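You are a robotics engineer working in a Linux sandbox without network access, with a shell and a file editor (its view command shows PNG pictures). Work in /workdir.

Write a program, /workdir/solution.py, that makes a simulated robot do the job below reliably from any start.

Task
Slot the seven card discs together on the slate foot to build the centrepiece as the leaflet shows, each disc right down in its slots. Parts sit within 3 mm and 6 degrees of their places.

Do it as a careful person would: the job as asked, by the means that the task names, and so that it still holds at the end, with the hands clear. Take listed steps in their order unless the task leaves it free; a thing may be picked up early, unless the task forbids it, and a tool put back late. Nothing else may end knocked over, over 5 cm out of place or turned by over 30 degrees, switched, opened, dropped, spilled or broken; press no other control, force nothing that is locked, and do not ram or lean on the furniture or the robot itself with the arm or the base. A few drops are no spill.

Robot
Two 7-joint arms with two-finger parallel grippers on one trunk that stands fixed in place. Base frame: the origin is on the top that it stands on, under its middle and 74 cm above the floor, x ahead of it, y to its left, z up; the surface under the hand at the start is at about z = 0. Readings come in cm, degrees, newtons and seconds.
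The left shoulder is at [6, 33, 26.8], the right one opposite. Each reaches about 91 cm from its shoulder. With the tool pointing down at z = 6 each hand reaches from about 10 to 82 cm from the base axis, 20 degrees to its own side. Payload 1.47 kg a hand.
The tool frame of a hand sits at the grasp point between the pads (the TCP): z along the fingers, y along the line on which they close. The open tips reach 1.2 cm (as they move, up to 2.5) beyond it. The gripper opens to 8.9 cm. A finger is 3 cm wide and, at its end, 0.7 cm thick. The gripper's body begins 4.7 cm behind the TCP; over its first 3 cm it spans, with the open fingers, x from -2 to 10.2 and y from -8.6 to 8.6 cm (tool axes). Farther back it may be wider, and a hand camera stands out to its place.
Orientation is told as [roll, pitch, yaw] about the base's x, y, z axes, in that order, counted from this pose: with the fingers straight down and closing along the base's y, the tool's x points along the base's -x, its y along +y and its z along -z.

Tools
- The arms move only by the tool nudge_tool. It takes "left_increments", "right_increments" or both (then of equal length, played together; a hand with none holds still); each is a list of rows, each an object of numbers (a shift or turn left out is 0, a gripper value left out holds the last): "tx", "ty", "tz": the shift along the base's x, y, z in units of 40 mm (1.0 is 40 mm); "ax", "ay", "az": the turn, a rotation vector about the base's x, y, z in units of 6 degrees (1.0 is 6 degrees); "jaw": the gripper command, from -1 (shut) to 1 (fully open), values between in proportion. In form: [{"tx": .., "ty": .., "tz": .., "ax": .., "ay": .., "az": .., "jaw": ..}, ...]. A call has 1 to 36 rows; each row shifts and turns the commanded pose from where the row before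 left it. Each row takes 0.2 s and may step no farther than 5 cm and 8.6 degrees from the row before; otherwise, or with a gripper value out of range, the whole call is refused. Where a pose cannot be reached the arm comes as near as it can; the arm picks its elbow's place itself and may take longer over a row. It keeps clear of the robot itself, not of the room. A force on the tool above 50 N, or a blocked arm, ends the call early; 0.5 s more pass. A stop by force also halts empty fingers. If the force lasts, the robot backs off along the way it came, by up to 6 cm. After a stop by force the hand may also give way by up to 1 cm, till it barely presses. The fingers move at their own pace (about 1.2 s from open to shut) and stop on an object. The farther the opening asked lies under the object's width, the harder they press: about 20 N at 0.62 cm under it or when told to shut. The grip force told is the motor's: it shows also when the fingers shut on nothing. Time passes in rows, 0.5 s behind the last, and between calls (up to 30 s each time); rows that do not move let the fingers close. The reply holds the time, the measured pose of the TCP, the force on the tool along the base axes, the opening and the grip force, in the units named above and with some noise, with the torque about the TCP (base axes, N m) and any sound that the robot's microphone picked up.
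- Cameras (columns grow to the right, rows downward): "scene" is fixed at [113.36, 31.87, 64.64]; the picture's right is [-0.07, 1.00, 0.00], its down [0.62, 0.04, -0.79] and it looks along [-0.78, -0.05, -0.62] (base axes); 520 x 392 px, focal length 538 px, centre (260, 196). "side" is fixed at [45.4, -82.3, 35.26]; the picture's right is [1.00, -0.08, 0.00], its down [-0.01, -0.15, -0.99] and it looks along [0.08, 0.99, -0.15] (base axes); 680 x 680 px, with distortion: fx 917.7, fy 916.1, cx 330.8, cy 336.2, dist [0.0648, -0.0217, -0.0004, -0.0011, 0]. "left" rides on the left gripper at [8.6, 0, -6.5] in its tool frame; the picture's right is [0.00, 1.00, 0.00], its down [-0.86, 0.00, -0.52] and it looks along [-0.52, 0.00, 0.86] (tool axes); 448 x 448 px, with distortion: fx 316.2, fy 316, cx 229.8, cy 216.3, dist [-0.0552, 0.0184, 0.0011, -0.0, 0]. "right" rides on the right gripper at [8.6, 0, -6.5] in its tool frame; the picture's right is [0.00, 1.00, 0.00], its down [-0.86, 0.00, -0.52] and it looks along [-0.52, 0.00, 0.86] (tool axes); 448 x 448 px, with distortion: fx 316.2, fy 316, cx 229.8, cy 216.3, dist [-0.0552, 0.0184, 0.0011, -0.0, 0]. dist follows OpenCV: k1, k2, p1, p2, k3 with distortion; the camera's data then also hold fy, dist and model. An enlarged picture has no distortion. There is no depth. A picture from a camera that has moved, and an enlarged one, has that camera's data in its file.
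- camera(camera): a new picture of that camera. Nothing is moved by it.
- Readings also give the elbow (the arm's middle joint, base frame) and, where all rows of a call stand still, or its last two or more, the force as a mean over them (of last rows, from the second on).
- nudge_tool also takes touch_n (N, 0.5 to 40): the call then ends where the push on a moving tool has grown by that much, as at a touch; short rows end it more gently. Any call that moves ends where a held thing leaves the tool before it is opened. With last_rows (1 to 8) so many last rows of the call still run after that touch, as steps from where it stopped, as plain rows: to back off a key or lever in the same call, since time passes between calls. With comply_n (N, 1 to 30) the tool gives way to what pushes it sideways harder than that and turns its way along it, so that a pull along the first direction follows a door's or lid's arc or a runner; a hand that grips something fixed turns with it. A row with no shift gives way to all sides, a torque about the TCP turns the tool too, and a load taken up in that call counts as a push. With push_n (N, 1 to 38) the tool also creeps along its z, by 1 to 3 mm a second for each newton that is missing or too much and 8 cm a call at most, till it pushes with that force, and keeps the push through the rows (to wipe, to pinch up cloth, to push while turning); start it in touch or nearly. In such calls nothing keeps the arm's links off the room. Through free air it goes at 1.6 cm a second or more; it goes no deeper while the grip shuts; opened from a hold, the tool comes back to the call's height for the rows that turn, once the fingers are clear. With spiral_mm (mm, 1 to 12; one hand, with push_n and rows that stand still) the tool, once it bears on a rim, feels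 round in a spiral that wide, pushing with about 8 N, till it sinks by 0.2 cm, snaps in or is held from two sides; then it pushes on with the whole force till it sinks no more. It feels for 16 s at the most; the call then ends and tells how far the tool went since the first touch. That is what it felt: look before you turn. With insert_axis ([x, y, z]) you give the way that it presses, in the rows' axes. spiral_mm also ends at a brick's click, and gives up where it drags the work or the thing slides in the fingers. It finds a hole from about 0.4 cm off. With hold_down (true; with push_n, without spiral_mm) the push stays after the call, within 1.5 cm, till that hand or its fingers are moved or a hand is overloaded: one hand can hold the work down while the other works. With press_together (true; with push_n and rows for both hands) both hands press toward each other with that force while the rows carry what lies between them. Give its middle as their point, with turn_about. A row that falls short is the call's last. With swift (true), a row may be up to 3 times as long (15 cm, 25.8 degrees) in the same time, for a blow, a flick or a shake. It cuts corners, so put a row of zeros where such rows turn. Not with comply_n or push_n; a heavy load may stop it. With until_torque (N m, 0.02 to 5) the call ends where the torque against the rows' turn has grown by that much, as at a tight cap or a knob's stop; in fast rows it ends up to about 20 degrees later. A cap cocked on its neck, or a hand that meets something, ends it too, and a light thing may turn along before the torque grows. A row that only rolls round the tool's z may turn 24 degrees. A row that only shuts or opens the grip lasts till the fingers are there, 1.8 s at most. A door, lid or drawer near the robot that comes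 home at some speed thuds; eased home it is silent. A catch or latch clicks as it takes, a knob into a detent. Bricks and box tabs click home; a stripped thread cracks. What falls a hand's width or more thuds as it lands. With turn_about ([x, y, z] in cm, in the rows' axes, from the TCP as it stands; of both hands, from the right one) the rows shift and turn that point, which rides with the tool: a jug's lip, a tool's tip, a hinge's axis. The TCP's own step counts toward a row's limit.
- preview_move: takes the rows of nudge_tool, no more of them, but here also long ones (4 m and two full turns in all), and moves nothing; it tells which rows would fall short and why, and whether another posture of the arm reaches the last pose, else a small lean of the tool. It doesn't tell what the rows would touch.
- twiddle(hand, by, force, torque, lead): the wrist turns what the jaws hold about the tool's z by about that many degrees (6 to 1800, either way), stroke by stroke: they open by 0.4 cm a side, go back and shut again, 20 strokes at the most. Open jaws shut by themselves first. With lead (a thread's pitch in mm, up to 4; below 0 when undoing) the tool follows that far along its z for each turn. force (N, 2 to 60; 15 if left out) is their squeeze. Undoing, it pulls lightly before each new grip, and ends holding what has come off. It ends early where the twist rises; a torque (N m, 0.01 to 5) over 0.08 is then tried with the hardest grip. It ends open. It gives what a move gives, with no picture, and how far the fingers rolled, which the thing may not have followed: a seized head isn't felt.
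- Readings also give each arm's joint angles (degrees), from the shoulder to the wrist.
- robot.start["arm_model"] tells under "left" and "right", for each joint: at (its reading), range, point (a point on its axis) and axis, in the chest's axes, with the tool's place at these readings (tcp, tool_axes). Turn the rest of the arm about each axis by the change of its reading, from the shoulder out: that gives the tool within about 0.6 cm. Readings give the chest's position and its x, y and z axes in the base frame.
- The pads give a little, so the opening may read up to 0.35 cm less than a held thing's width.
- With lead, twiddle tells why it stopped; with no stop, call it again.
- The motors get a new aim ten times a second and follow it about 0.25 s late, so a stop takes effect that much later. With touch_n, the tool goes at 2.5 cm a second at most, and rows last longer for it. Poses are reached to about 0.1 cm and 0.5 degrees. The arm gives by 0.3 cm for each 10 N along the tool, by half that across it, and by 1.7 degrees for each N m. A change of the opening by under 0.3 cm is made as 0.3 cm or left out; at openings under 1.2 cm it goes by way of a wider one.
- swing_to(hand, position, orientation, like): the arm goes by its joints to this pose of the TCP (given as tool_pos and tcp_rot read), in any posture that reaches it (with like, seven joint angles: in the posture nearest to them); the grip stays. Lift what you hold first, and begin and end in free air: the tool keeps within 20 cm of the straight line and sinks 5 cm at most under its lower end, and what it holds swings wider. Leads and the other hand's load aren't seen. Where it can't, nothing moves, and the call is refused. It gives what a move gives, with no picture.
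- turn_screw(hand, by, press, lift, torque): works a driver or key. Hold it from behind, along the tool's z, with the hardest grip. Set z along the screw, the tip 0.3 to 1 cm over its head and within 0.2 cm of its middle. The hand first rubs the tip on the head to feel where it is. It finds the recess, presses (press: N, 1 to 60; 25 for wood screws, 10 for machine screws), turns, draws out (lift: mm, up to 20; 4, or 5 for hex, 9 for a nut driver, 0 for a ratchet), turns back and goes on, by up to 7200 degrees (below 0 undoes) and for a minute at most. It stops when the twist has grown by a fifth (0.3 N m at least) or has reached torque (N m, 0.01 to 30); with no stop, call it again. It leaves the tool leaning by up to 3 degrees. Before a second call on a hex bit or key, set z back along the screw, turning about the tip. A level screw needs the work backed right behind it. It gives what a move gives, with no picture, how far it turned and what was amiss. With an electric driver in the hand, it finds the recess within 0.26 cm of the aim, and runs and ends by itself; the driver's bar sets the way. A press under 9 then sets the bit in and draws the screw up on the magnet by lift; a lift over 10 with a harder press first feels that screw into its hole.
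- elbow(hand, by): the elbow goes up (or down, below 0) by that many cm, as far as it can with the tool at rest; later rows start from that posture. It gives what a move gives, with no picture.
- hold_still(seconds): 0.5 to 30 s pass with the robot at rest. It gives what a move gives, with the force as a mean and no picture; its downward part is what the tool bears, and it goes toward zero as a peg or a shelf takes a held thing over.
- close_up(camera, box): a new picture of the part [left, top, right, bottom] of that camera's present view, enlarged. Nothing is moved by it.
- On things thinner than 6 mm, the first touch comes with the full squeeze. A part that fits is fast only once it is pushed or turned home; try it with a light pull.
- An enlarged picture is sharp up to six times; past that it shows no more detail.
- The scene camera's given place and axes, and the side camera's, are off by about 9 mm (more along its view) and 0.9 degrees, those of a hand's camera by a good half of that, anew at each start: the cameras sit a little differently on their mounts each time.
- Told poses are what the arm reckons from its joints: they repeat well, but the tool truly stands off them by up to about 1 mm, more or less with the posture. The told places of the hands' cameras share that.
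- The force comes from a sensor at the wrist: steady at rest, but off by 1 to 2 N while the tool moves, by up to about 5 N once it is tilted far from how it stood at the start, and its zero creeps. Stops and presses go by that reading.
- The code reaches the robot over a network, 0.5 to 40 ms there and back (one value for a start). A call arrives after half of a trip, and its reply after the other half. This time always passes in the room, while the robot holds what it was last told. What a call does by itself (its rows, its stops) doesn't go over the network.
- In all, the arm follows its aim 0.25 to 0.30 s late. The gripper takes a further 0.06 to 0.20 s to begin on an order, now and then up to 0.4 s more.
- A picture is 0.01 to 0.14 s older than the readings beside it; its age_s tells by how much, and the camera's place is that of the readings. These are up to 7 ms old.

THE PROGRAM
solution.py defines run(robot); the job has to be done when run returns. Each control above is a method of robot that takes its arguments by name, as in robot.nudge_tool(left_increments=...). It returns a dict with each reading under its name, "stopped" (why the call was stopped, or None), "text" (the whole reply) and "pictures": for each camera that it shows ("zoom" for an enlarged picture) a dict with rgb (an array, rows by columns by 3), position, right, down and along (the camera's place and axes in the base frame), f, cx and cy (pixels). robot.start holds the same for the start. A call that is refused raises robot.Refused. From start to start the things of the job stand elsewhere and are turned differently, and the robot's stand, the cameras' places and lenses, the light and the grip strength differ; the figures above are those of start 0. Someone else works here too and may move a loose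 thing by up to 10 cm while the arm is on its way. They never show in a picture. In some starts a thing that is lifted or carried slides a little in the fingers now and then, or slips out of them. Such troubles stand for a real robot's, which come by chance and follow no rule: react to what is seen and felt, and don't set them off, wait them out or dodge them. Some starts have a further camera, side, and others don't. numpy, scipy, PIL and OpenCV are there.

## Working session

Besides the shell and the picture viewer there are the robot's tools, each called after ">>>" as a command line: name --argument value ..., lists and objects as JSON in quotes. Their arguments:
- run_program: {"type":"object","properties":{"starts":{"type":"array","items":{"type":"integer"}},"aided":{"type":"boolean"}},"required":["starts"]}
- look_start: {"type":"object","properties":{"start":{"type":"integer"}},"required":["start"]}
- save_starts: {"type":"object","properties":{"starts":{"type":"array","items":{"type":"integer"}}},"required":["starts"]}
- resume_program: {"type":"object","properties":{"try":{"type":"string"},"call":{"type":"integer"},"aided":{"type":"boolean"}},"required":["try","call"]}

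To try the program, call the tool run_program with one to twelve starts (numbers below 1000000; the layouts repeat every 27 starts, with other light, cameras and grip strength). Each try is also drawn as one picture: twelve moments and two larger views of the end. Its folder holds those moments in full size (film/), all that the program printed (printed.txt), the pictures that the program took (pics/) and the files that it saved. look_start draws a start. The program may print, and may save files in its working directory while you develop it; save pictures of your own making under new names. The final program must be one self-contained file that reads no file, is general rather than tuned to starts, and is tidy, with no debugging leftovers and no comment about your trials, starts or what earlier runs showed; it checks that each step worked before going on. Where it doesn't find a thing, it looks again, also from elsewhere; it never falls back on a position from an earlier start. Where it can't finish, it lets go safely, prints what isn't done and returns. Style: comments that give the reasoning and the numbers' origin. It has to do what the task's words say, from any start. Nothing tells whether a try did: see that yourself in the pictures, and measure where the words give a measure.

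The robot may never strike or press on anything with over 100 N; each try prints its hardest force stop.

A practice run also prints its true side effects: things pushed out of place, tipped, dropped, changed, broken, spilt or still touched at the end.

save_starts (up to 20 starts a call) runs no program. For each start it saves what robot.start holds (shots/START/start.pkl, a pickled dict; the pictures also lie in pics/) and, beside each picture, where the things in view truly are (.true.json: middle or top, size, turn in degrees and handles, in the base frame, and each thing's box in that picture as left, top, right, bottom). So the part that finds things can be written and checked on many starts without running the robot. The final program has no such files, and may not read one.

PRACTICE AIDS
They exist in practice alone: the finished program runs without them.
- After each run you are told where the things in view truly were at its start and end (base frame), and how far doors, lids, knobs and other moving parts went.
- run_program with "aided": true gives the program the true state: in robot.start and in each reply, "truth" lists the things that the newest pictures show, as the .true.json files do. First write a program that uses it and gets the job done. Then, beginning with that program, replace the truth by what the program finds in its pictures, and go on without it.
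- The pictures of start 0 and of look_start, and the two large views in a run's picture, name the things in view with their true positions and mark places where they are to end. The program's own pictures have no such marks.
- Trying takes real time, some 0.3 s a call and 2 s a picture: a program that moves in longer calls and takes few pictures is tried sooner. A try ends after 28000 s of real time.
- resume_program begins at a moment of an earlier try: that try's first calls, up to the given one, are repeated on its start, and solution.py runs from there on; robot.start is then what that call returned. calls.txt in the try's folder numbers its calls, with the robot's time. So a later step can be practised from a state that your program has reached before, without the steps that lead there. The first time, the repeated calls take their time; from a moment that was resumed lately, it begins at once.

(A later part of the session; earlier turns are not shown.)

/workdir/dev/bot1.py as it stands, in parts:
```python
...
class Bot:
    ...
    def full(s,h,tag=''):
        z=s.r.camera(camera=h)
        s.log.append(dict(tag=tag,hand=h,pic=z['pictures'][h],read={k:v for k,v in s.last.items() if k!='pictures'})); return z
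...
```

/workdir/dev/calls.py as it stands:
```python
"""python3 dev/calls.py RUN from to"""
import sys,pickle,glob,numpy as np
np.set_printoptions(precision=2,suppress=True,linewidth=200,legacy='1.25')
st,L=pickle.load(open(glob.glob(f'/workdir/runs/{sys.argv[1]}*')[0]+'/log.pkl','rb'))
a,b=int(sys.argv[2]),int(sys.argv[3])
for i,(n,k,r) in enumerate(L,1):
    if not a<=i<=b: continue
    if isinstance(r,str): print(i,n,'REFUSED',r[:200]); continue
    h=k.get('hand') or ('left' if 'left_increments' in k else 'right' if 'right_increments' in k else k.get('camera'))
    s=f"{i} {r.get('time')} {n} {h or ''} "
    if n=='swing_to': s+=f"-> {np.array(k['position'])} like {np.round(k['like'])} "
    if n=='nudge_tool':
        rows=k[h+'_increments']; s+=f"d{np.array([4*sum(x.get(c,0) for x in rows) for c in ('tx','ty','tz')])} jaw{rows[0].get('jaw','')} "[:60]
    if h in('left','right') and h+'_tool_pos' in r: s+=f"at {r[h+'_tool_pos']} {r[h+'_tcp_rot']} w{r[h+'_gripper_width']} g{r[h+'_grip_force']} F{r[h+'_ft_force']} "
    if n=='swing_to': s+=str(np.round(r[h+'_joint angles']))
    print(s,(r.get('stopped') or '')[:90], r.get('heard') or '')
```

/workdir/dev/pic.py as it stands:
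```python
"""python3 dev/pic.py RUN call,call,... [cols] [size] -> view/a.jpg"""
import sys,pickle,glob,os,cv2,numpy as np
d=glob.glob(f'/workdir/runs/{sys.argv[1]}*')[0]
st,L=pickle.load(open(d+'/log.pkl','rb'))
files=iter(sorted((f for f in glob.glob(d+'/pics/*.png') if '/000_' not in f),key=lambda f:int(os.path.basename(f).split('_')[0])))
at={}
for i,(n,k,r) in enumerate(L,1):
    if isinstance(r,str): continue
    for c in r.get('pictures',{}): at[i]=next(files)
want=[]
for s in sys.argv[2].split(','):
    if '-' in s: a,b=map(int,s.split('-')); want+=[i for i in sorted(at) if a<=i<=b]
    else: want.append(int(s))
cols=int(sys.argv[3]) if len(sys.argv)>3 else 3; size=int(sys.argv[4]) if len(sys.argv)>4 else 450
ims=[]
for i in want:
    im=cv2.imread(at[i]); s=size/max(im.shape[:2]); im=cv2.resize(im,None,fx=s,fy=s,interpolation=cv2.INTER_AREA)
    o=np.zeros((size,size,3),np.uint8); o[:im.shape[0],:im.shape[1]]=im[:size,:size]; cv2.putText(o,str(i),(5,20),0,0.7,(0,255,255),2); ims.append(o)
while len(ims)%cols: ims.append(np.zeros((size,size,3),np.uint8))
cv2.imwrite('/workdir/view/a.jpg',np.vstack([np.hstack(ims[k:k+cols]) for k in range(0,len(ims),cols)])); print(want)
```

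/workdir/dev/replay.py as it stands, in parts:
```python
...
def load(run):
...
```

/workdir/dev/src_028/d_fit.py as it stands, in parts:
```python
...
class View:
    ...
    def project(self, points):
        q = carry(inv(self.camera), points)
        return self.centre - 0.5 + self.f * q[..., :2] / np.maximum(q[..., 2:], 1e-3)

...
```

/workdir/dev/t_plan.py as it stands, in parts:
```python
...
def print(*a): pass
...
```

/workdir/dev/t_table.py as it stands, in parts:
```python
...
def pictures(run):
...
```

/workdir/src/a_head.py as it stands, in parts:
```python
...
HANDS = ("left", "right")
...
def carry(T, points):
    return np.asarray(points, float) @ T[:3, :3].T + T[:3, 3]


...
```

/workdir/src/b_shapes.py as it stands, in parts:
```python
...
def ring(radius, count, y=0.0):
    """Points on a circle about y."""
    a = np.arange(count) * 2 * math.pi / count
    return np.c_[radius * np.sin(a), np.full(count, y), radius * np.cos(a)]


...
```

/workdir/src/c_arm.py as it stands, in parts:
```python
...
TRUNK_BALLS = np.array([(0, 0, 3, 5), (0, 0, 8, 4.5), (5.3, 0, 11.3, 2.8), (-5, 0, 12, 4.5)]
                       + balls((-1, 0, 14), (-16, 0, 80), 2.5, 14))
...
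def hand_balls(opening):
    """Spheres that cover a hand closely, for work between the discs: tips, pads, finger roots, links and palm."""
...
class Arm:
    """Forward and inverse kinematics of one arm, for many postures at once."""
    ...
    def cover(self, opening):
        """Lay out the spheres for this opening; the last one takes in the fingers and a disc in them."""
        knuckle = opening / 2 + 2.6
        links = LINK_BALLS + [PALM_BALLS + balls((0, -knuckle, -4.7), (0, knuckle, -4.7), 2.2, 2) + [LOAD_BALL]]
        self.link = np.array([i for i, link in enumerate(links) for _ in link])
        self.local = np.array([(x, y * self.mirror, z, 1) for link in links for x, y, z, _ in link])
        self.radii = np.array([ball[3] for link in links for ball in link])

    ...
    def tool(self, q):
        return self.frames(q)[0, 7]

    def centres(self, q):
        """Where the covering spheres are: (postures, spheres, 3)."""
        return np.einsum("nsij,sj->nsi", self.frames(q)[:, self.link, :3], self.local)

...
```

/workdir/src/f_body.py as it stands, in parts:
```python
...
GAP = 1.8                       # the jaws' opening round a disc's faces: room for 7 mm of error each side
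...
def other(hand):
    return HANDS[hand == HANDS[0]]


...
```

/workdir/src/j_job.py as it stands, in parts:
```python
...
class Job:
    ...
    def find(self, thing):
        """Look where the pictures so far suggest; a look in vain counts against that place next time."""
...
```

View /workdir/view/a.jpg

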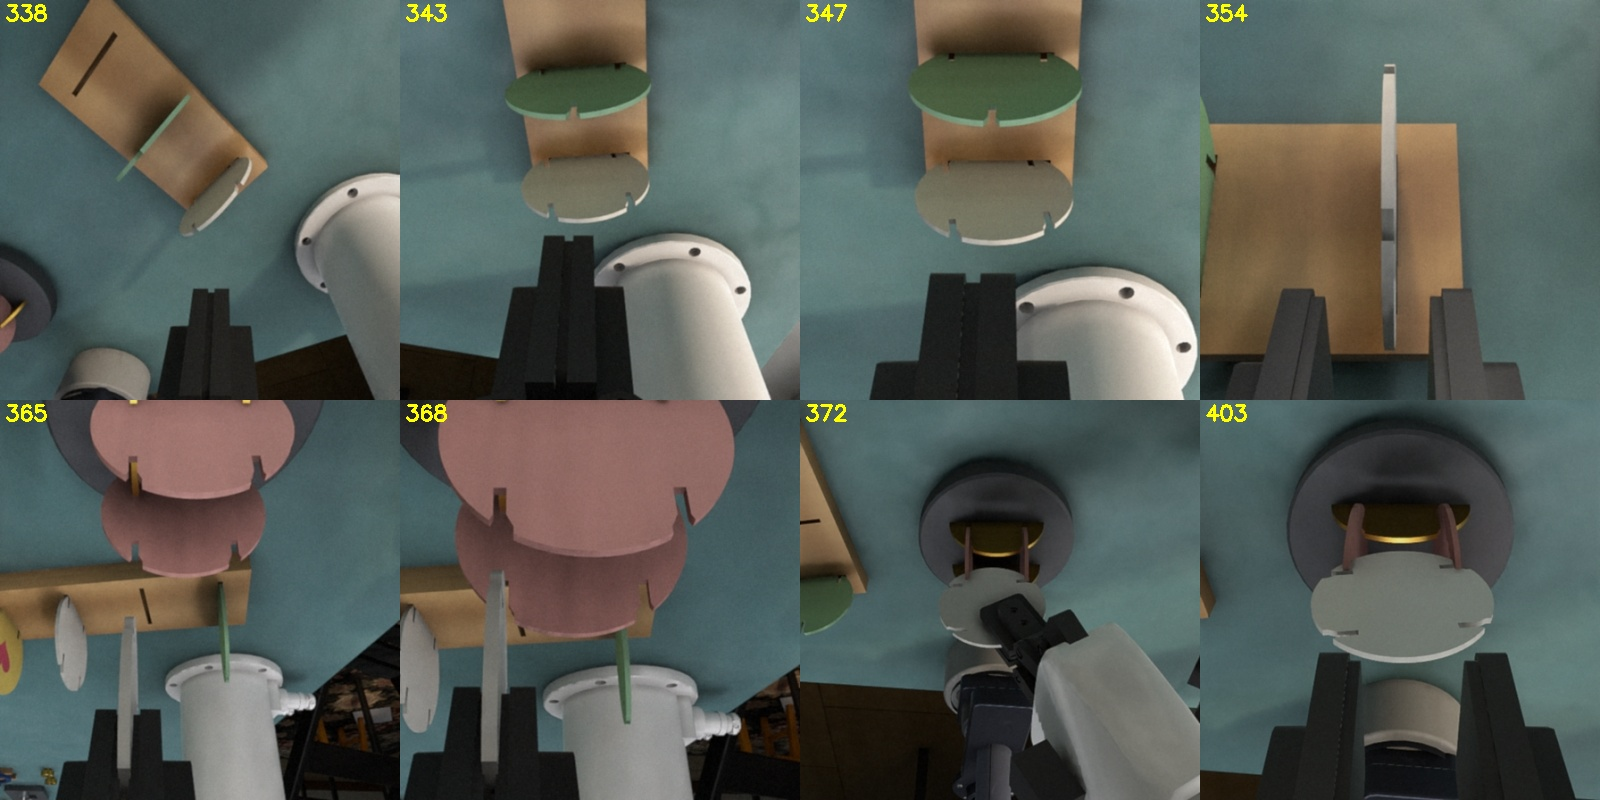

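```bash
cd /workdir; grep -n "Setback\|DEV\|choose\|prop\|drag" runs/031_start19/full.txt | cut -c1-200 | sed -n 1,90p | tail -50; python3 dev/calls.py 031_start19 440 480 | cut -c1-260; cat dev/t_gap.py
```

```text
251:DEV at call 513 774.4
253:choose 217.5 loose green disc left rim tilt 47 route 58.2
256:Setback: the left arm falls short
257:DEV at call 533 805.6
259:choose 242.7 loose green disc left rim tilt 32 route 58.2
262:Setback: the left arm falls short
263:DEV at call 555 840.0
265:choose 256.3 loose green disc left rim tilt 44 route 58.2
268:Setback: the left arm falls short
269:DEV at call 578 875.3
271:choose 285.9 loose green disc left rim tilt 28 route 58.2
274:Setback: the left arm falls short
275:DEV at call 595 899.4
277:choose 299.0 loose green disc left rim tilt 43 route 58.2
280:Setback: the left arm falls short
281:DEV at call 618 934.3
283:choose 330.9 loose green disc left rim tilt 26 route 58.2
286:Setback: the left arm falls short
287:DEV at call 636 959.8
289:choose 343.9 loose green disc left rim tilt 39 route 58.2
292:Setback: the left arm falls short
293:DEV at call 658 994.1
295:choose 376.6 loose green disc left rim tilt 22 route 58.2
298:Setback: the left arm falls short
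299:DEV at call 677 1022.2
301:choose 389.5 loose green disc left rim tilt 36 route 58.2
304:Setback: the left arm falls short
305:DEV at call 700 1057.3
307:choose 423.9 loose green disc left rim tilt 18 route 58.2
309:Setback: a green disc is not where it was
310:DEV at call 707 1070.4
320:Setback: no green disc can be taken hold of
321:DEV at call 717 1082.7
323:Setback: no green disc can be taken hold of
324:DEV at call 717 1082.7
326:Setback: no green disc can be taken hold of
327:DEV at call 717 1082.7
329:Setback: no green disc can be taken hold of
330:DEV at call 717 1082.7
332:Setback: no green disc can be taken hold of
333:DEV at call 717 1082.7
335:Setback: no green disc can be taken hold of
336:DEV at call 717 1082.7
338:Setback: no green disc can be taken hold of
339:DEV at call 717 1082.7
341:Setback: no green disc can be taken hold of
342:DEV at call 717 1082.7
344:Setback: no green disc can be taken hold of
345:DEV at call 717 1082.7
347:Setback: no green disc can be taken hold of
440 649.2 nudge_tool left d[0 0 0] jaw0.7303370786516854 at [12.17, -17.74, 32.04] [0.0, 0.0, -144.4] w7.72 g0.2 F[-0.2, 0.9, -0.2]   
441 650.9 swing_to right -> [30.96 -7.93 49.23] like [121. -18. -69.  77.   4. 119.   6.] at [30.98, -7.97, 49.28] [-19.5, -10.2, -128.0] w1.76 g0.2 F[0.3, 0.1, -0.3] [117. -15. -68.  77.   6. 119.   3.]  
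442 652.3 swing_to right -> [ 39.8  -15.37  35.47] like [ 90. -20. -60. 105.   0.  95.   0.] at [39.84, -15.41, 35.45] [-17.6, -9.3, -145.4] w1.76 g0.0 F[0.5, -0.2, -0.4] [ 86. -18. -58. 105.   2.  95.  -2.]  
443 655.1 swing_to left -> [ 15.76 -19.4   32.08] like [ 50.  -9.  26. 120.  16.  42. 117.] at [15.75, -19.35, 32.07] [17.8, -21.0, -133.8] w7.72 g0.0 F[0.5, 0.5, -0.4] [ 49. -10.  27. 120.  17.  43. 116.]  
444 656.8 swing_to left -> [  5.45 -20.35  14.41] like [ 17.  20.  71. 140.   6.   3. 118.] at [5.42, -20.36, 14.49] [15.8, -32.3, -143.3] w7.72 g0.1 F[0.1, 0.7, -0.3] [ 17.  19.  72. 139.   9.   4. 115.]  
445 659.8 nudge_tool left d[ 0.03  0.01 -6.08] jaw at [5.48, -20.35, 8.25] [16.2, -32.3, -143.0] w7.72 g0.1 F[0.4, 0.6, -0.2]   
446 661.0 nudge_tool left d[-0.02 -0.    0.1 ] jaw at [5.47, -20.36, 8.4] [16.2, -32.3, -143.0] w7.72 g0.1 F[0.4, 0.6, -0.2]   
447 662.1 hold_still    
448 None close_up left   
449 663.9 nudge_tool left d[-1.16 -2.41 -3.74] jaw at [4.84, -21.64, 6.42] [15.7, -33.0, -142.8] w7.72 g0.0 F[0.4, 0.7, -0.4]   
450 664.7 nudge_tool left d[-0.53 -1.13 -1.76] jaw at [4.84, -21.62, 6.43] [15.7, -32.9, -142.9] w7.72 g0.1 F[0.5, 0.7, -0.4]   
451 665.5 nudge_tool left d[-0.53 -1.15 -1.77] jaw at [4.84, -21.63, 6.43] [15.7, -32.9, -142.9] w7.72 g0.0 F[0.4, 0.7, -0.3]   
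452 666.3 nudge_tool left d[-0.53 -1.14 -1.77] jaw at [4.84, -21.62, 6.43] [15.7, -32.9, -142.9] w7.72 g0.1 F[0.2, 0.7, -0.4]   
453 667.1 nudge_tool left d[-0.53 -1.15 -1.77] jaw at [4.84, -21.62, 6.43] [15.7, -32.9, -142.9] w7.72 g0.0 F[0.4, 0.6, -0.5]   
454 668.5 nudge_tool left d[0. 0. 8.] jaw at [4.8, -21.63, 14.43] [15.9, -32.5, -142.9] w7.72 g0.1 F[0.2, 0.4, 0.0]   
455 673.0 swing_to left -> [ 12.2  -17.83  18.  ] like [ 81.  11.   2. 112.  -1.  57. 118.] at [12.22, -17.79, 18.04] [0.1, -0.1, -145.6] w7.72 g0.2 F[-0.1, 0.7, 0.3] [ 79.  11.   4. 112.  -1.  57. 118.]  
456 674.1 hold_still    
457 None close_up left   
458 675.1 nudge_tool left d[0 0 0] jaw0.7303370786516854 at [12.21, -17.78, 18.0] [0.0, -0.1, -145.6] w7.72 g0.1 F[0.1, 0.8, 0.2]   
459 676.8 swing_to right -> [ 45.41 -11.42  38.55] like [120.  -5. -90.  90.   0.  95.   0.] at [45.44, -11.45, 38.49] [-5.1, -4.9, -149.5] w1.76 g0.1 F[0.0, 0.4, -0.3] [120.  -6. -89.  90.  -1.  95.   1.]  
460 679.4 swing_to left -> [ 23.53 -23.11  40.64] like [ 36. -12.  31. 129. -34.  -1.  82.] at [23.5, -23.12, 40.66] [51.8, 41.3, 178.7] w7.72 g0.0 F[1.7, 0.6, -0.9] [ 36. -12.  32. 129. -34.  -0.  83.]  
461 682.2 swing_to left -> [ 13.27 -18.2   27.57] like [ 69. -13.  15. 140.  72.  13.  27.] at [13.25, -18.15, 27.61] [48.7, -10.6, -178.2] w7.72 g0.0 F[0.6, 0.9, -0.3] [ 71. -14.  13. 140.  71.  13.  27.]  
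462 684.9 swing_to left -> [10.32 -2.73 25.99] like [ 30.  13.  63. 104. 168. -71. -50.] at [10.26, -2.72, 25.97] [0.2, 0.1, -145.7] w7.72 g0.1 F[0.2, 1.0, -0.2] [ 30.  13.  63. 104. 168. -70. -50.]  
463 689.1 swing_to left -> [  6.39 -19.68  13.43] like [ 16.  44.  74. 116. 159. -14. 128.] at [6.41, -19.65, 13.44] [-19.8, 46.1, 31.2] w7.72 g0.1 F[0.5, 0.4, -0.4] [ 16.  44.  72. 115. 165. -13. 122.]  
464 692.1 nudge_tool left d[-0.02 -0.03 -6.01] jaw at [6.36, -19.67, 7.46] [-19.1, 46.2, 31.6] w7.72 g0.1 F[0.6, 0.2, 0.2]   
465 693.2 hold_still    
466 None close_up left   
467 695.1 nudge_tool left d[-1.88 -2.9  -2.98] jaw at [5.14, -21.64, 5.52] [-18.2, 45.3, 32.3] w7.72 g0.1 F[0.2, 0.2, -0.2]   
468 695.9 nudge_tool left d[-0.67 -0.93 -1.08] jaw at [5.14, -21.61, 5.52] [-18.2, 45.3, 32.3] w7.72 g0.2 F[0.3, 0.2, -0.4]   
469 696.7 nudge_tool left d[-0.67 -0.96 -1.08] jaw at [5.14, -21.62, 5.52] [-18.2, 45.3, 32.3] w7.72 g0.0 F[0.5, 0.1, -0.3]   
470 697.5 nudge_tool left d[-0.67 -0.95 -1.08] jaw at [5.14, -21.61, 5.52] [-18.2, 45.3, 32.3] w7.72 g0.1 F[0.3, 0.2, -0.2]   
471 698.3 nudge_tool left d[-0.67 -0.96 -1.08] jaw at [5.14, -21.62, 5.52] [-18.2, 45.3, 32.3] w7.72 g0.1 F[0.2, 0.2, -0.3]   
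472 699.8 nudge_tool left d[0. 0. 9.] jaw at [5.12, -21.56, 14.49] [-18.2, 45.3, 32.3] w7.72 g0.0 F[0.3, 0.3, -0.2]   
473 707.8 swing_to left -> [ 32.77 -19.38  41.37] like [-43.  16. 119. 134.  34. -28.  67.] at [32.74, -19.35, 41.39] [74.1, -17.2, -149.7] w7.72 g0.0 F[2.3, 0.4, -0.8] [-41.  17. 118. 133.  37. -28.  63.]  
474 710.0 swing_to left -> [ 20.78 -33.09  38.28] like [ 33.  12.  49. 106.  56.  11. 130.] at [20.78, -33.06, 38.34] [-33.4, -55.5, -57.9] w7.72 g0.1 F[1.4, 0.3, -0.9] [ 32.  12.  50. 107.  56.  11. 130.]  
475 711.5 swing_to left -> [ 16.33 -23.54  18.33] like [ 42.  17.  26. 118.  65.  46. 139.] at [16.34, -23.48, 18.34] [-52.0, -11.3, -52.9] w7.72 g0.0 F[0.4, 0.2, 0.0] [ 42.  17.  26. 118.  66.  46. 139.]  
476 713.6 swing_to left -> [  8.19 -14.4   18.  ] like [ 71.   4.  16. 121.  -1.  56. 153.] at [8.17, -14.34, 17.98] [0.0, -0.1, -115.3] w7.72 g0.1 F[0.2, 1.0, 0.1] [ 67.   4.  21. 121.  -2.  55. 153.]  
477 714.6 hold_still    
478 None close_up left   
479 715.6 nudge_tool left d[0 0 0] jaw0.7303370786516854 at [8.18, -14.35, 17.98] [-0.1, -0.1, -115.2] w7.72 g0.0 F[0.3, 0.7, 0.3]   
480 717.5 swing_to left -> [  5.38 -20.43  14.42] like [ 25.  14.  65. 137.  26.   8. 118.] at [5.42, -20.37, 14.44] [4.3, -33.6, -124.5] w7.72 g0.0 F[0.2, 0.5, -0.4] [ 26.  14.  64. 137.  29.   8. 116.]  
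"""python3 dev/t_gap.py RUN call hand : closest pairs of the arm model at that call"""
import sys,pickle,glob
for f in sorted(glob.glob('/workdir/src/*.py')): exec(compile(open(f).read(),f,'exec'))
np.set_printoptions(precision=1,suppress=True,linewidth=200,legacy='1.25')
st,L=pickle.load(open(glob.glob(f'/workdir/runs/{sys.argv[1]}*')[0]+'/log.pkl','rb')); R=dict(st)
for n,k,r in L[:int(sys.argv[2])]:
    if not isinstance(r,str): R.update(r)
print(r if isinstance(r,str) else r['text'][:600])
h=sys.argv[3]; A={x:Arm(st['arm_model'][x],st['chest position']) for x in HANDS}
for x in HANDS: A[x].cover(max(R[x+'_gripper_width'],GAP))
a,b=A[h],A[other(h)]
q=np.array(R[h+'_joint angles']); print('q',q,'other',R[other(h)+'_joint angles'],R[other(h)+'_tool_pos'],'elbow',R[h+'_elbow'])
c=a.centres(q)[0]; d=b.centres(np.array(R[other(h)+'_joint angles']))[0]
def least(G,la,lb,tag,pa):
    for idx in np.argsort(G.ravel())[:3]:
        i,j=np.unravel_index(idx,G.shape); print(tag,'gap',G[i,j].round(1),'link',la[i],'ball',i,pa[i],'vs',lb[j])
least(cdist(c,d)-np.add.outer(a.radii,b.radii),a.link,b.link,'other arm',c)
least(cdist(c,TRUNK_BALLS[:,:3])-np.add.outer(a.radii,TRUNK_BALLS[:,3]),a.link,TRUNK_BALLS,'trunk',c)
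G=cdist(c,c)-np.add.outer(a.radii,a.radii); G[np.subtract.outer(a.link,a.link)<3]=99; least(G,a.link,a.link,'self',c)
```

```bash
cd /workdir; python3 dev/t_gap.py 031_start19 450 left; python3 dev/t_gap.py 031_start19 468 left;  sed -n 195,232p runs/031_start19/full.txt | cut -c1-200;  sed -n 305,322p runs/031_start19/full.txt | cut -c1-200; python3 dev/pic.py 031_start19 425-466,705-717 4 400
```

```text
time: 664.7
left_tool_pos: [4.84, -21.62, 6.43]
left_tcp_rot: [15.7, -32.9, -142.9]
left_ft_force: [0.5, 0.7, -0.4]
left_moment: [-0.13, 0.08, 0.02]
left_gripper_width: 7.72
left_grip_force: 0.1
left_joint angles: [40.8, 30.6, 47.9, 137.1, 8.2, -9.1, 111.6]
left_elbow: [17.1, 18.32, 50.19]
left hand out of reach, approached as far as the arm can: row 1 (row 1: the arm would meet the robot's body; short by 2.2 cm and 1.0 degrees)
right_tool_pos: [39.81, -15.38, 35.46]
right_tcp_rot: [-17.6, -9.2, -145.4]
right_ft_force: [0.6, 0.0, -0.4]
right_moment: [0.0, 0.08, 0.01]
right_gripper_width: 1.76

q [ 40.8  30.6  47.9 137.1   8.2  -9.1 111.6] other [86.2, -17.9, -57.8, 105.0, 1.9, 95.0, -2.1] [39.81, -15.38, 35.46] elbow [17.1, 18.32, 50.19]
other arm gap -0.4 link 7 ball 34 [  4.  -23.2   4. ] vs 0
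other arm gap 1.1 link 7 ball 34 [  4.  -23.2   4. ] vs 0
other arm gap 3.1 link 7 ball 34 [  4.  -23.2   4. ] vs 0
trunk gap 3.8 link 6 ball 23 [ 7.4 -2.4 23.6] vs [-2.2  0.  19.1  2.5]
trunk gap 4.0 link 6 ball 23 [ 7.4 -2.4 23.6] vs [-3.3  0.  24.2  2.5]
trunk gap 5.0 link 5 ball 22 [12.2 -1.2 21.3] vs [ 5.3  0.  11.3  2.8]
self gap 13.1 link 5 ball 20 [13.8  2.8 32.2] vs 2
self gap 15.3 link 5 ball 20 [13.8  2.8 32.2] vs 2
self gap 16.7 link 5 ball 21 [14.3  1.2 26.4] vs 2
time: 695.9
left_tool_pos: [5.14, -21.61, 5.52]
left_tcp_rot: [-18.2, 45.3, 32.3]
left_ft_force: [0.3, 0.2, -0.4]
left_moment: [-0.07, 0.07, 0.0]
left_gripper_width: 7.72
left_grip_force: 0.2
left_joint angles: [28.5, 49.9, 60.7, 112.8, 152.7, -6.3, 131.5]
left_elbow: [25.01, 17.51, 43.69]
left hand out of reach, approached as far as the arm can: row 1 (row 1: the arm would meet the robot's body; short by 1.6 cm and 1.0 degrees)
right_tool_pos: [45.43, -11.44, 38.49]
right_tcp_rot: [-5.1, -4.9, -149.5]
right_ft_force: [0.0, 0.5, -0.2]
right_moment: [-0.08, -0.02, 0.02]
right_gripper_width: 1.7
q [ 28.5  49.9  60.7 112.8 152.7  -6.3 131.5] other [119.9, -6.1, -89.2, 90.1, -0.9, 94.9, 0.7] [45.43, -11.44, 38.49] elbow [25.01, 17.51, 43.69]
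other arm gap -0.8 link 7 ball 34 [  3.9 -23.4   3.5] vs 0
other arm gap 1.1 link 7 ball 34 [  3.9 -23.4   3.5] vs 0
other arm gap 3.3 link 7 ball 34 [  3.9 -23.4   3.5] vs 0
trunk gap 7.0 link 6 ball 25 [12.9 -9.6 18.3] vs [ 5.3  0.  11.3  2.8]
trunk gap 7.1 link 7 ball 28 [ 10.7 -12.8  14.8] vs [ 5.3  0.  11.3  2.8]
trunk gap 7.8 link 7 ball 32 [  2.5 -14.2   7.2] vs [0.  0.  8.  4.5]
self gap 17.3 link 5 ball 20 [18.3 -3.4 34.7] vs 2
self gap 18.4 link 7 ball 28 [ 10.7 -12.8  14.8] vs 4
self gap 20.0 link 5 ball 21 [13.9 -6.8 32.3] vs 2
[88] in fingers [-0.04 -0.01  1.13] [-46.3  -1.5 -89.7] support [0.94] 292 
[89] in fingers [-0.01  0.02  4.28] [ -0. 165.   0.] support [0.78] 116 
[90] locate foot [ 23.5  -26.44   0.05] [170.4   0.    0. ] support [0.7] 967 
   mouths [ 2.    0.01 -1.05 -2.   -0.   -1.05] held [-0.01  0.02  4.28] 165.0
[91] in fingers [-0.01  0.    4.28] [ -0. 165.   0.] support [0.84] 118 
[92] locate foot [ 23.49 -26.47   0.04] [170.4   0.    0. ] support [0.73] 1023 
   mouths [ 2.    0.01 -1.06 -2.    0.01 -1.06] held [-0.01  0.    4.28] 165.0
   lowered True [ 0.04 -0.06 -0.05] [0.3, 1.1, 0.4]
[93] locate foot [ 23.49 -26.3    0.02] [170.2   0.    0. ] support [0.9] 889 
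CHECK green [-0.02 -0.01  0.01] [-0.03  0.08  0.05] 0.94
===== green 587.8
choose 40.7 rack for 4 left  tilt 15 route 15.1
[94] locate rack for 4 [  9.59 -14.01   0.11] [155.6   0.    0. ] support [0.74] 388 
[95] measure [  5.99 -21.57   4.2 ] [155.6   1.8   0.2] support [0.91] 256 [ 0.15  0.12 -0.11  0.25  1.8   0.03]
   card [0.05 0.36 0.17] [151, 54, 1, 52] [85, 85, 212, 163]
[96] measure [  5.97 -21.58   4.15] [155.7   1.9   0. ] support [0.91, 0.99] 397 [ 0.01  0.02 -0.04 -0.24  0.13  0.08]
DEV drop rack
Setback: a green disc has slipped out of the fingers
DEV at call 418 615.8
seek (0, 0) 1.11 [  4.3  -23.47   4.24] [0.45 0.42 0.79]
[97] trace
   closer 2.26 [  4.09 -23.52   3.92] [0.35 0.44 0.83]
[98] trace
   closer 3.0 [  3.94 -23.58   3.8 ] [-0.32 -0.42 -0.85]
[99] trace
   spins [(13, 512), (6, 258), (20, 280), (-123, 228)]
[100] stray [  4.01 -23.52   3.54] [155.5  23.8 -54.7] support [0.92, 0.92] 614 [-0.24 -0.53 -0.82]
===== green 633.5
choose 109.7 loose green disc left rim tilt 35 route 58.2
[101] measure [  3.99 -23.48   3.63] [154.9  23.4 -54.2] support [0.9] 314 [ 0.03 -0.09  0.03  0.57 -0.   -0.09]
[102] measure [  3.97 -23.5    3.52] [154.6  23.1 -54.4] support [0.91, 0.93] 572 [ 0.02  0.1  -0.03 -0.13  0.02 -0.28]
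Setback: the left arm falls short
DEV at call 453 667.1
===== green 668.5
choose 134.4 loose green disc left rim tilt 50 route 58.2
[103] measure [  3.99 -23.45   3.58] [155.5  23.8 -54.8] support [0.95] 303 [ 0.   -0.09 -0.02 -0.56 -0.07  0.32]
[104] measure [  3.9  -23.43   3.5 ] [154.6  22.9 -56.5] support [0.64, 0.99] 575 [ 0.1   0.09  0.01 -1.38 -0.14 -1.12]
Setback: the left arm falls short
DEV at call 700 1057.3
===== green 1058.7
choose 423.9 loose green disc left rim tilt 18 route 58.2
[128] measure [  3.8  -23.27   2.39] [151.4  16.5 -75.2] support [0.37] 256 [-0.15  0.38 -0.02 -3.01 -1.77 -1.65]
Setback: a green disc is not where it was
DEV at call 707 1070.4
seek (0, 0) 0.91 [  3.36 -23.14   1.14] [-0.02 -0.29  0.96]
[129] trace
   closer 1.62 [  3.38 -23.19   1.19] [-0.09 -0.22  0.97]
[130] trace
   closer 2.18 [  3.45 -23.22   1.22] [-0.09 -0.23  0.97]
[131] trace
   spins [(155, 476), (161, 295), (149, 285), (19, 239)]
[132] stray [  3.61 -23.28   1.24] [154.6 158.1  71.3] support [0.9, 0.89] 602 [-0.14 -0.29  0.95]
===== green 1082.7
Setback: no green disc can be taken hold of
DEV at call 717 1082.7
===== green 1082.7
[426, 432, 439, 448, 457, 466, 707, 711, 714, 717]
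```

View /workdir/view/a.jpg

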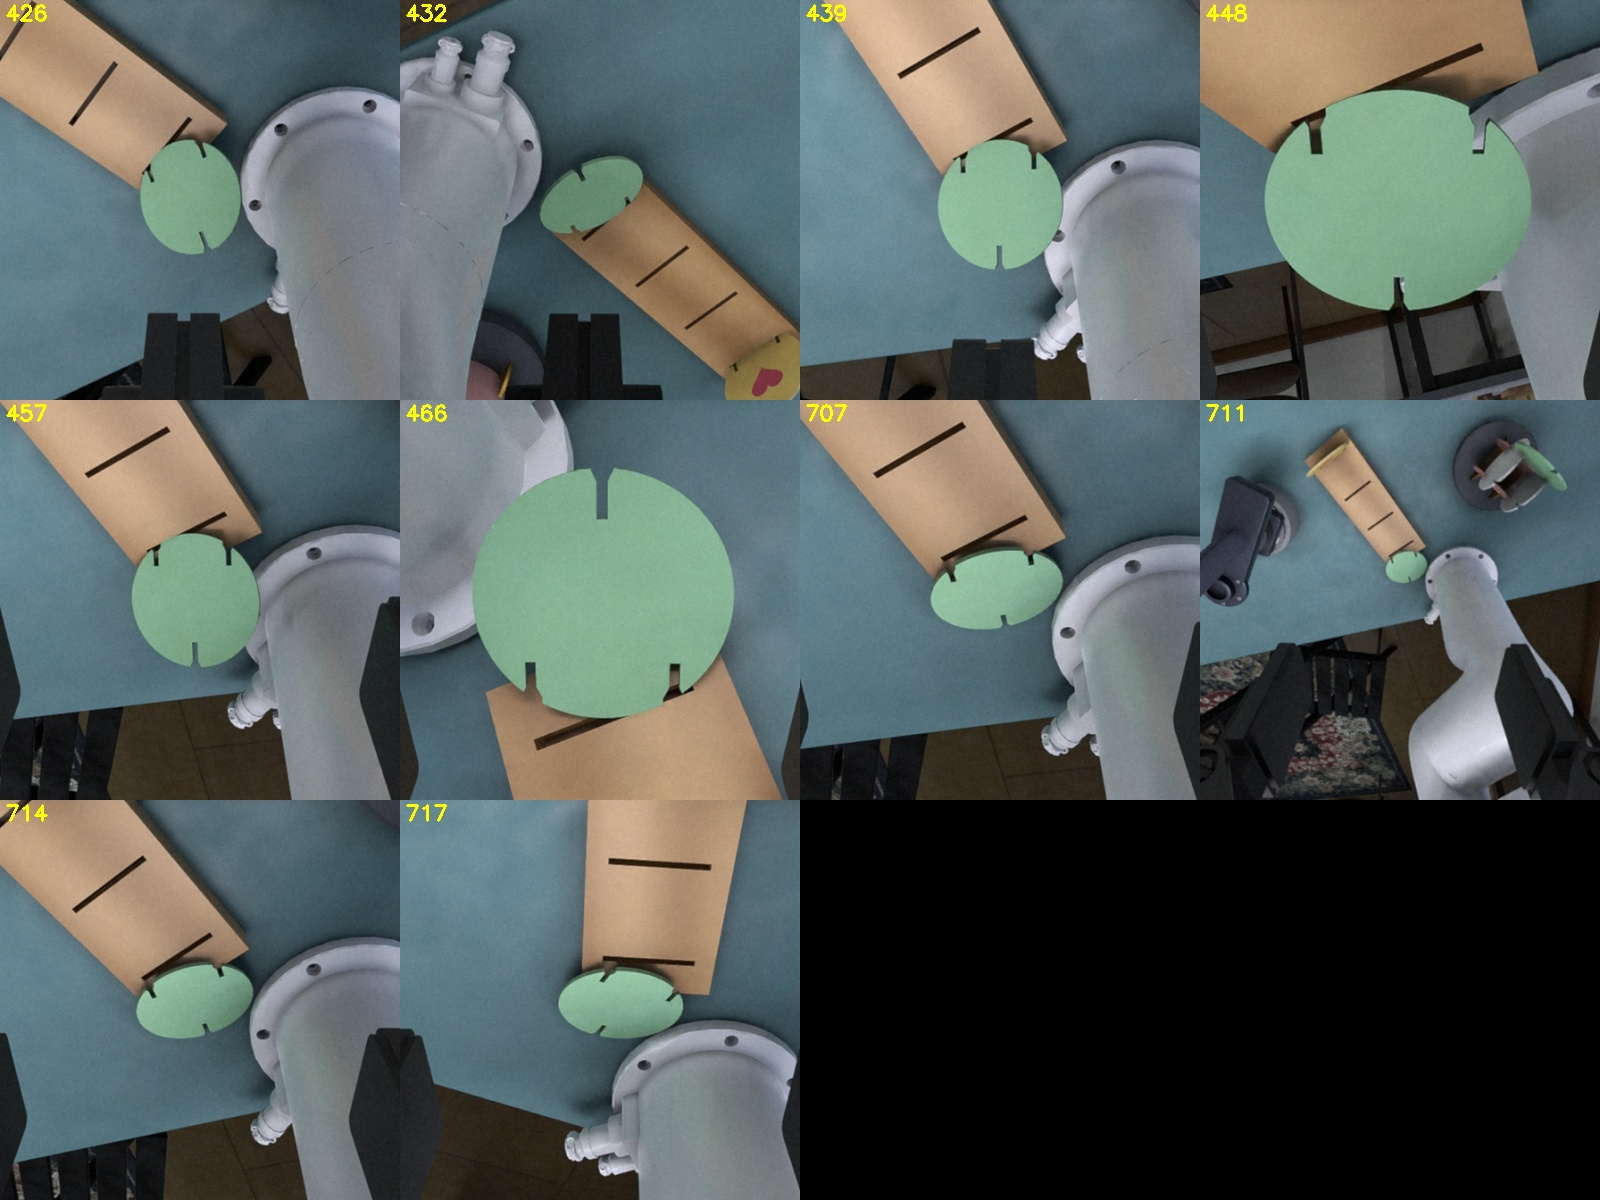

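```bash
cd /workdir; cat > dev/t_guard.py <<'EOF'
"""all guard stops in the given runs: gaps of the fine hand model to the columns"""
import sys,pickle,glob
for f in sorted(glob.glob('/workdir/src/*.py')): exec(compile(open(f).read(),f,'exec'))
np.set_printoptions(precision=1,suppress=True,linewidth=200,legacy='1.25')
for d in sorted(sum((glob.glob(f'/workdir/runs/{r}*') for r in sys.argv[1:]),[])):
    try: st,L=pickle.load(open(d+'/log.pkl','rb'))
    except Exception: continue
    R=dict(st); A={x:Arm(st['arm_model'][x],st['chest position']) for x in HANDS}; last=-9
    for i,(n,k,r) in enumerate(L,1):
        if isinstance(r,str): continue
        R.update(r)
        if 'would meet' in r['text']:
            if i-last>2:
                line=[l for l in r['text'].split('\n') if 'would meet' in l][0]
                h=line.split()[0]; w=R[h+'_gripper_width']
                for x in HANDS: A[x].cover(max(R[x+'_gripper_width'],GAP))
                a,b=A[h],A[other(h)]; q=np.array(R[h+'_joint angles']); T=a.tool(q)
                hb=hand_balls(w); c=carry(T,hb[:,:3])
                out=[]
                for x in HANDS:
                    rad=np.hypot(*(c[:,:2]-A[x].shoulder[:2]).T)-hb[:,3]; j=rad.argmin()
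                    if rad[j]<12: out.append(f'{x} column: rad {rad[j]:.1f} z {c[j,2]:.1f} ball {hb[j]}')
                ca=a.centres(q)[0]; cb=b.centres(np.array(R[other(h)+'_joint angles']))[0]
                G=cdist(ca,cb)-np.add.outer(a.radii,b.radii); G[-1]=99; G[:,-1]=99; i1,j1=np.unravel_index(G.argmin(),G.shape)
                H=cdist(ca,TRUNK_BALLS[:,:3])-np.add.outer(a.radii,TRUNK_BALLS[:,3]); H[-1]=99; i2,j2=np.unravel_index(H.argmin(),H.shape)
                S=cdist(ca,ca)-np.add.outer(a.radii,a.radii); S[np.subtract.outer(a.link,a.link)<3]=99; S[-1]=99; i3,j3=np.unravel_index(S.argmin(),S.shape)
                print(d[14:],i,h,line[line.find('would meet')+11:].split(';')[0],f'| arm {G.min():.1f} l{a.link[i1]}/l{b.link[j1]} | trunk {H.min():.1f} l{a.link[i2]} {ca[i2]} b{j2} | self {S.min():.1f} l{a.link[i3]}/l{a.link[j3]} |',*out)
            last=i
EOF
python3 dev/t_guard.py 02 03
```

```text
021_start1 157 left the other arm | arm -0.4 l6/l1 | trunk 9.9 l3 [ 9.5  6.7 40.5] b9 | self 19.7 l4/l1 | right column: rad 10.5 z 18.6 ball [ -4.7   0.  -11.    2.5]
028_start25 265 left the other arm | arm 0.7 l7/l1 | trunk 12.7 l3 [ 8.  12.2 48.2] b10 | self 19.4 l7/l4 | right column: rad 6.8 z 25.9 ball [ 0.   2.  -9.   3.8]
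028_start25 276 left the other arm | arm 0.8 l7/l1 | trunk 12.8 l3 [ 8.1 12.2 48.2] b10 | self 19.4 l7/l4 | right column: rad 6.9 z 25.8 ball [ 0.   2.  -9.   3.8]
031_start19 449 left the robot's body | arm 3.3 l7/l0 | trunk 3.9 l6 [ 7.4 -2.4 23.5] b5 | self 13.1 l5/l2 | right column: rad 6.9 z 6.9 ball [-1.1  4.3  1.2  0.4]
031_start19 467 left the robot's body | arm 4.2 l7/l0 | trunk 7.1 l6 [12.9 -9.6 18.4] b2 | self 17.3 l5/l2 | right column: rad 6.9 z 6.5 ball [ 1.1 -4.3  1.2  0.4]
031_start19 484 left the robot's body | arm 4.0 l7/l0 | trunk 2.9 l6 [ 5.7 -4.1 24.5] b6 | self 13.8 l5/l2 | right column: rad 7.0 z 5.7 ball [-1.1  4.3  1.2  0.4]
031_start19 509 left the robot's body | arm 4.0 l7/l0 | trunk 3.1 l6 [ 5.8 -4.3 24.5] b6 | self 14.4 l5/l2 | right column: rad 7.0 z 5.5 ball [-1.1  4.3  1.2  0.4]
031_start19 529 left the robot's body | arm 4.0 l7/l0 | trunk 2.8 l6 [10.5 -1.  20. ] b2 | self 12.3 l5/l2 | right column: rad 6.8 z 6.2 ball [ 1.1 -4.3  1.2  0.4]
031_start19 551 left the robot's body | arm 3.8 l7/l0 | trunk 3.0 l6 [ 5.  -5.4 25.3] b6 | self 15.2 l5/l2 | right column: rad 7.0 z 5.4 ball [-1.1  4.3  1.2  0.4]
031_start19 574 left the robot's body | arm 3.8 l7/l0 | trunk 3.7 l6 [ 9.9 -1.7 21.2] b2 | self 12.4 l5/l2 | right column: rad 6.8 z 6.0 ball [ 1.1 -4.3  1.2  0.4]
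031_start19 591 left the robot's body | arm 3.6 l7/l0 | trunk 3.0 l6 [ 3.6 -6.9 26.4] b6 | self 17.5 l5/l2 | right column: rad 7.0 z 5.1 ball [-1.1  4.3  1.2  0.4]
031_start19 614 left the robot's body | arm 3.7 l7/l0 | trunk 4.2 l6 [10.4 -1.9 21.4] b2 | self 12.9 l5/l2 | right column: rad 6.9 z 5.9 ball [ 1.1 -4.3  1.2  0.4]
031_start19 632 left the robot's body | arm 3.3 l7/l0 | trunk 3.6 l6 [ 4.1 -7.2 26.5] b6 | self 18.0 l5/l2 | right column: rad 7.0 z 4.9 ball [-1.1  4.3  1.2  0.4]
031_start19 654 left the robot's body | arm 3.3 l7/l0 | trunk 5.4 l6 [10.1 -2.9 22.7] b2 | self 13.5 l5/l2 | right column: rad 6.9 z 5.8 ball [ 1.1 -4.3  1.2  0.4]
031_start19 673 left the robot's body | arm 2.9 l7/l0 | trunk 4.4 l6 [ 4.7 -7.7 26.9] b6 | self 18.6 l5/l2 | right column: rad 7.0 z 4.9 ball [-1.1  4.3  1.2  0.4]
031_start19 696 left the robot's body | arm 2.9 l7/l0 | trunk 6.7 l6 [10.4 -4.  23.7] b2 | self 14.6 l5/l2 | right column: rad 6.8 z 5.6 ball [ 1.1 -4.3  1.2  0.4]
031_start25 396 left the robot's body | arm 2.1 l7/l0 | trunk 12.2 l4 [13.  -1.1 40. ] b8 | self 19.3 l7/l4 | right column: rad 7.3 z 10.5 ball [ 0.  -3.3 -3.6  2. ]
```

```bash
cd /workdir; cat > /tmp/t.py <<'EOF'
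import sys
sys.argv=['x']
exec(open('/workdir/dev/t_table.py').read().split("if __name__")[0])
out=[]
for i,c,view in pictures('031_start13'):
    if i>700: break
    if c not in HANDS: continue
    for name,mid in (('t',(0,0)),('r',(6,-33))):
        p=view.project(np.array([[*mid,0.]]))[0]
        if np.all((p>70)&(p<380)) and p[1]<300 and sum(o[0]==name for o in out)<3 and not any(o[0]==name and np.linalg.norm(o[2]-view.camera[:3,3])<15 for o in out):
            s=4; im=cv2.resize(view.rgb[:,:,::-1],None,fx=s,fy=s,interpolation=cv2.INTER_CUBIC)
            for r,z,col in ((4.5,0,(0,0,255)),(4.5,5,(0,255,255))) if name=='t' else ((6.3,0,(0,0,255)),(6.3,1.3,(0,255,255)),(4.5,10,(255,0,0))):
                for q in view.project(np.c_[ring(r,60)[:,::2]+mid,np.full(60,z)]): cv2.circle(im,tuple(np.rint((q+0.5)*s).astype(int)),2,col,-1)
            x,y=np.rint(p*s).astype(int); out.append((name,cv2.resize(im[y-280:y+280,x-280:x+280],(500,500)),view.camera[:3,3]))
out.sort(key=lambda o:o[0])
while len(out)<6: out.append((0,np.zeros((500,500,3),np.uint8)))
cv2.imwrite('/workdir/view/a.jpg',np.vstack([np.hstack([o[1] for o in out[k:k+3]]) for k in (0,3)]))
EOF
python3 /tmp/t.py
```

```text
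(no output)
```

View /workdir/view/a.jpg

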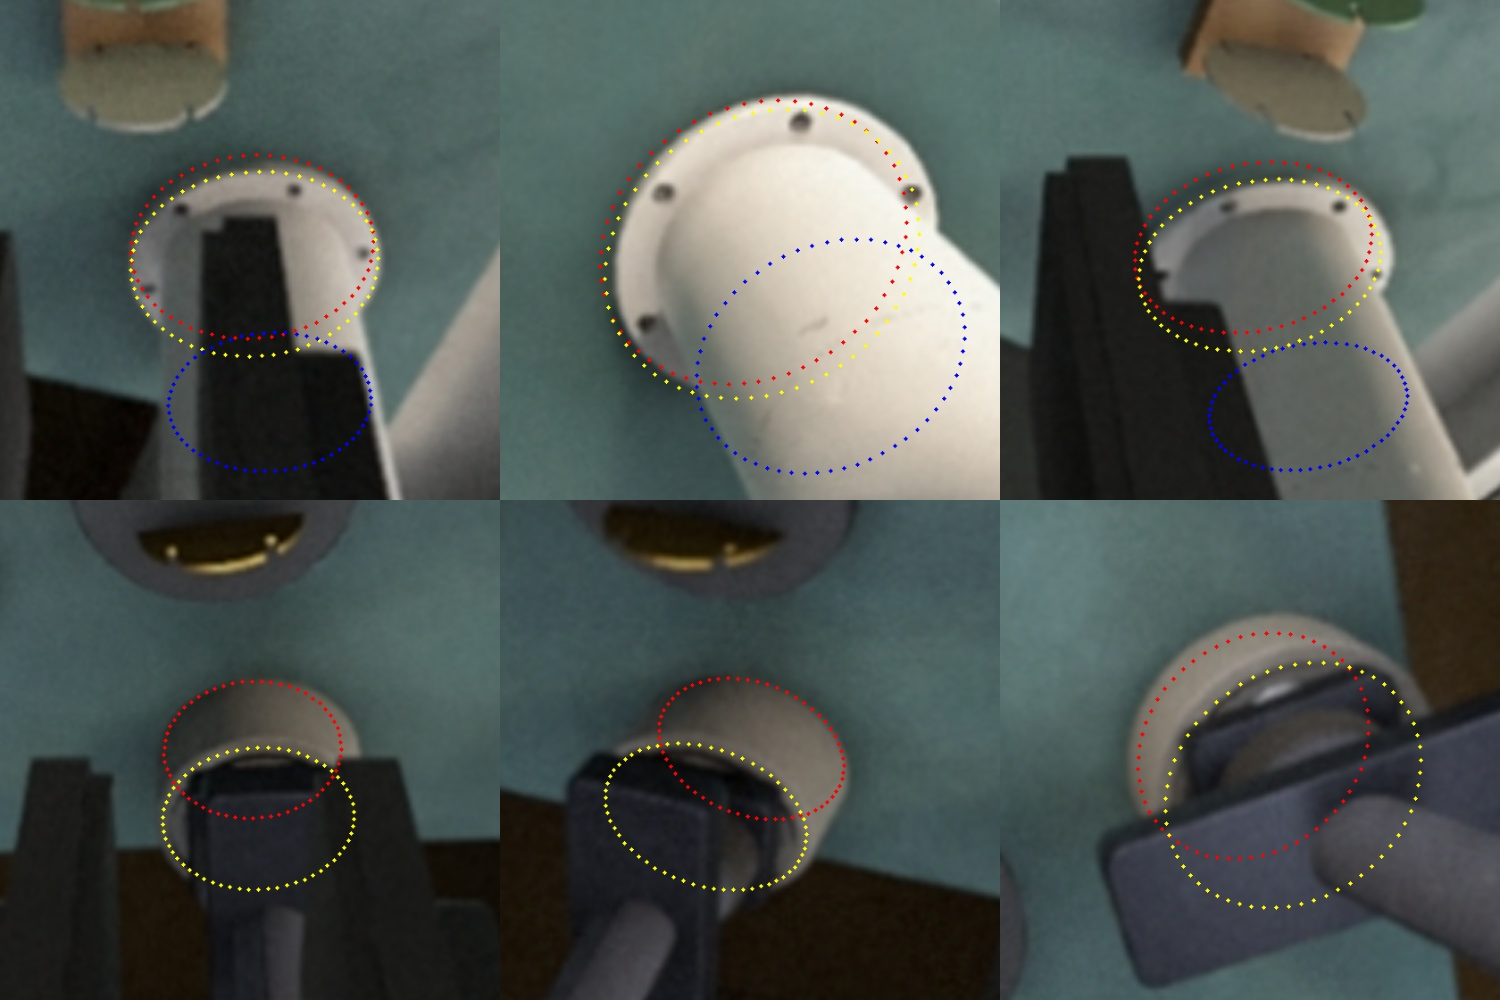

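```bash
cd /workdir; grep -n "turned in" runs/031_start6/full.txt; n=$(grep -n "turned in" runs/031_start6/full.txt | head -1 | cut -d: -f1); sed -n "$((n-16)),$((n+22))p" runs/031_start6/full.txt | cut -c1-200; python3 dev/pic.py 031_start6 296-335 4 400
```

```text
170:Setback: the grey disc has turned in the fingers
[68] trace
   closer 1.04 [46.91 29.3   4.13] [ 0.27  0.83 -0.48]
[69] trace
   closer 2.11 [46.52 29.36  3.4 ] [-0.27 -0.83  0.49]
[70] trace
   spins [(4, 490), (-176, 490), (12, 235), (-168, 236)]
[71] stray [46.62 29.35  3.16] [162.1   3.9  26.8] support [0.82, 0.89] 686 [-0.27 -0.85  0.45]
===== grey 456.0
choose 89.8 loose grey disc right rim tilt 18 route 54.2
[72] measure [46.62 29.37  3.22] [161.8   4.   26.6] support [0.9] 339 [-0.    0.01  0.07 -0.22 -0.11 -0.28]
[73] measure [46.67 29.38  3.15] [161.7   4.   26.7] support [0.9, 0.93] 530 [-0.04 -0.06 -0.06  0.1  -0.01 -0.09]
   spins [(0, 221), (-180, 221), (-94, 129), (86, 129)]
[74] in fingers [ 0.06 -0.05  1.04] [  90.5 -179.4  -44.8] support [0.93] 255 
   meeting 50.1 8 4.2 160 21
   spins [(84, 127), (-96, 127), (91, 124), (-89, 124)]
[75] in fingers [ 0.02 -0.03  0.99] [ 90.9 -94.8 -44.8] support [0.75] 255 
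Setback: the grey disc has turned in the fingers
DEV at call 326 507.6
   spins [(-1, 133), (179, 135), (-173, 130), (7, 132)]
[76] in fingers [ 0.04 -0.01  0.97] [ 90.9 -95.7 -44.9] support [0.76] 255 
Setback: neither hand can seat the disc
DEV at call 330 510.6
   spins [(-178, 128), (2, 128), (8, 133), (-172, 133)]
[77] in fingers [ 0.02 -0.02  0.98] [ 90.9 -87.5 -45. ] support [0.76] 253 
Setback: neither hand can seat the disc
DEV at call 332 512.1
   spins [(174, 133), (-6, 131), (4, 126), (-176, 126)]
[78] in fingers [ 0.01 -0.02  1.  ] [ 91.  -93.9 -44.8] support [0.76] 255 
Setback: neither hand can seat the disc
DEV at call 334 513.7
   REFUSED swing_to it found no way there; nothing moved
Setback: a grey disc was set down
DEV at call 341 529.6
seek (0, 0) 1.05 [30.71  4.11  0.5 ] [ 0.17 -0.02  0.99]
[79] trace
   closer 2.07 [30.79  4.25  0.63] [ 0.11 -0.03  0.99]
[80] trace
   closer 3.03 [30.68  4.4   0.46] [0.08 0.04 1.  ]
[81] trace
[296, 299, 302, 306, 313, 320, 326, 330, 332, 334]
```

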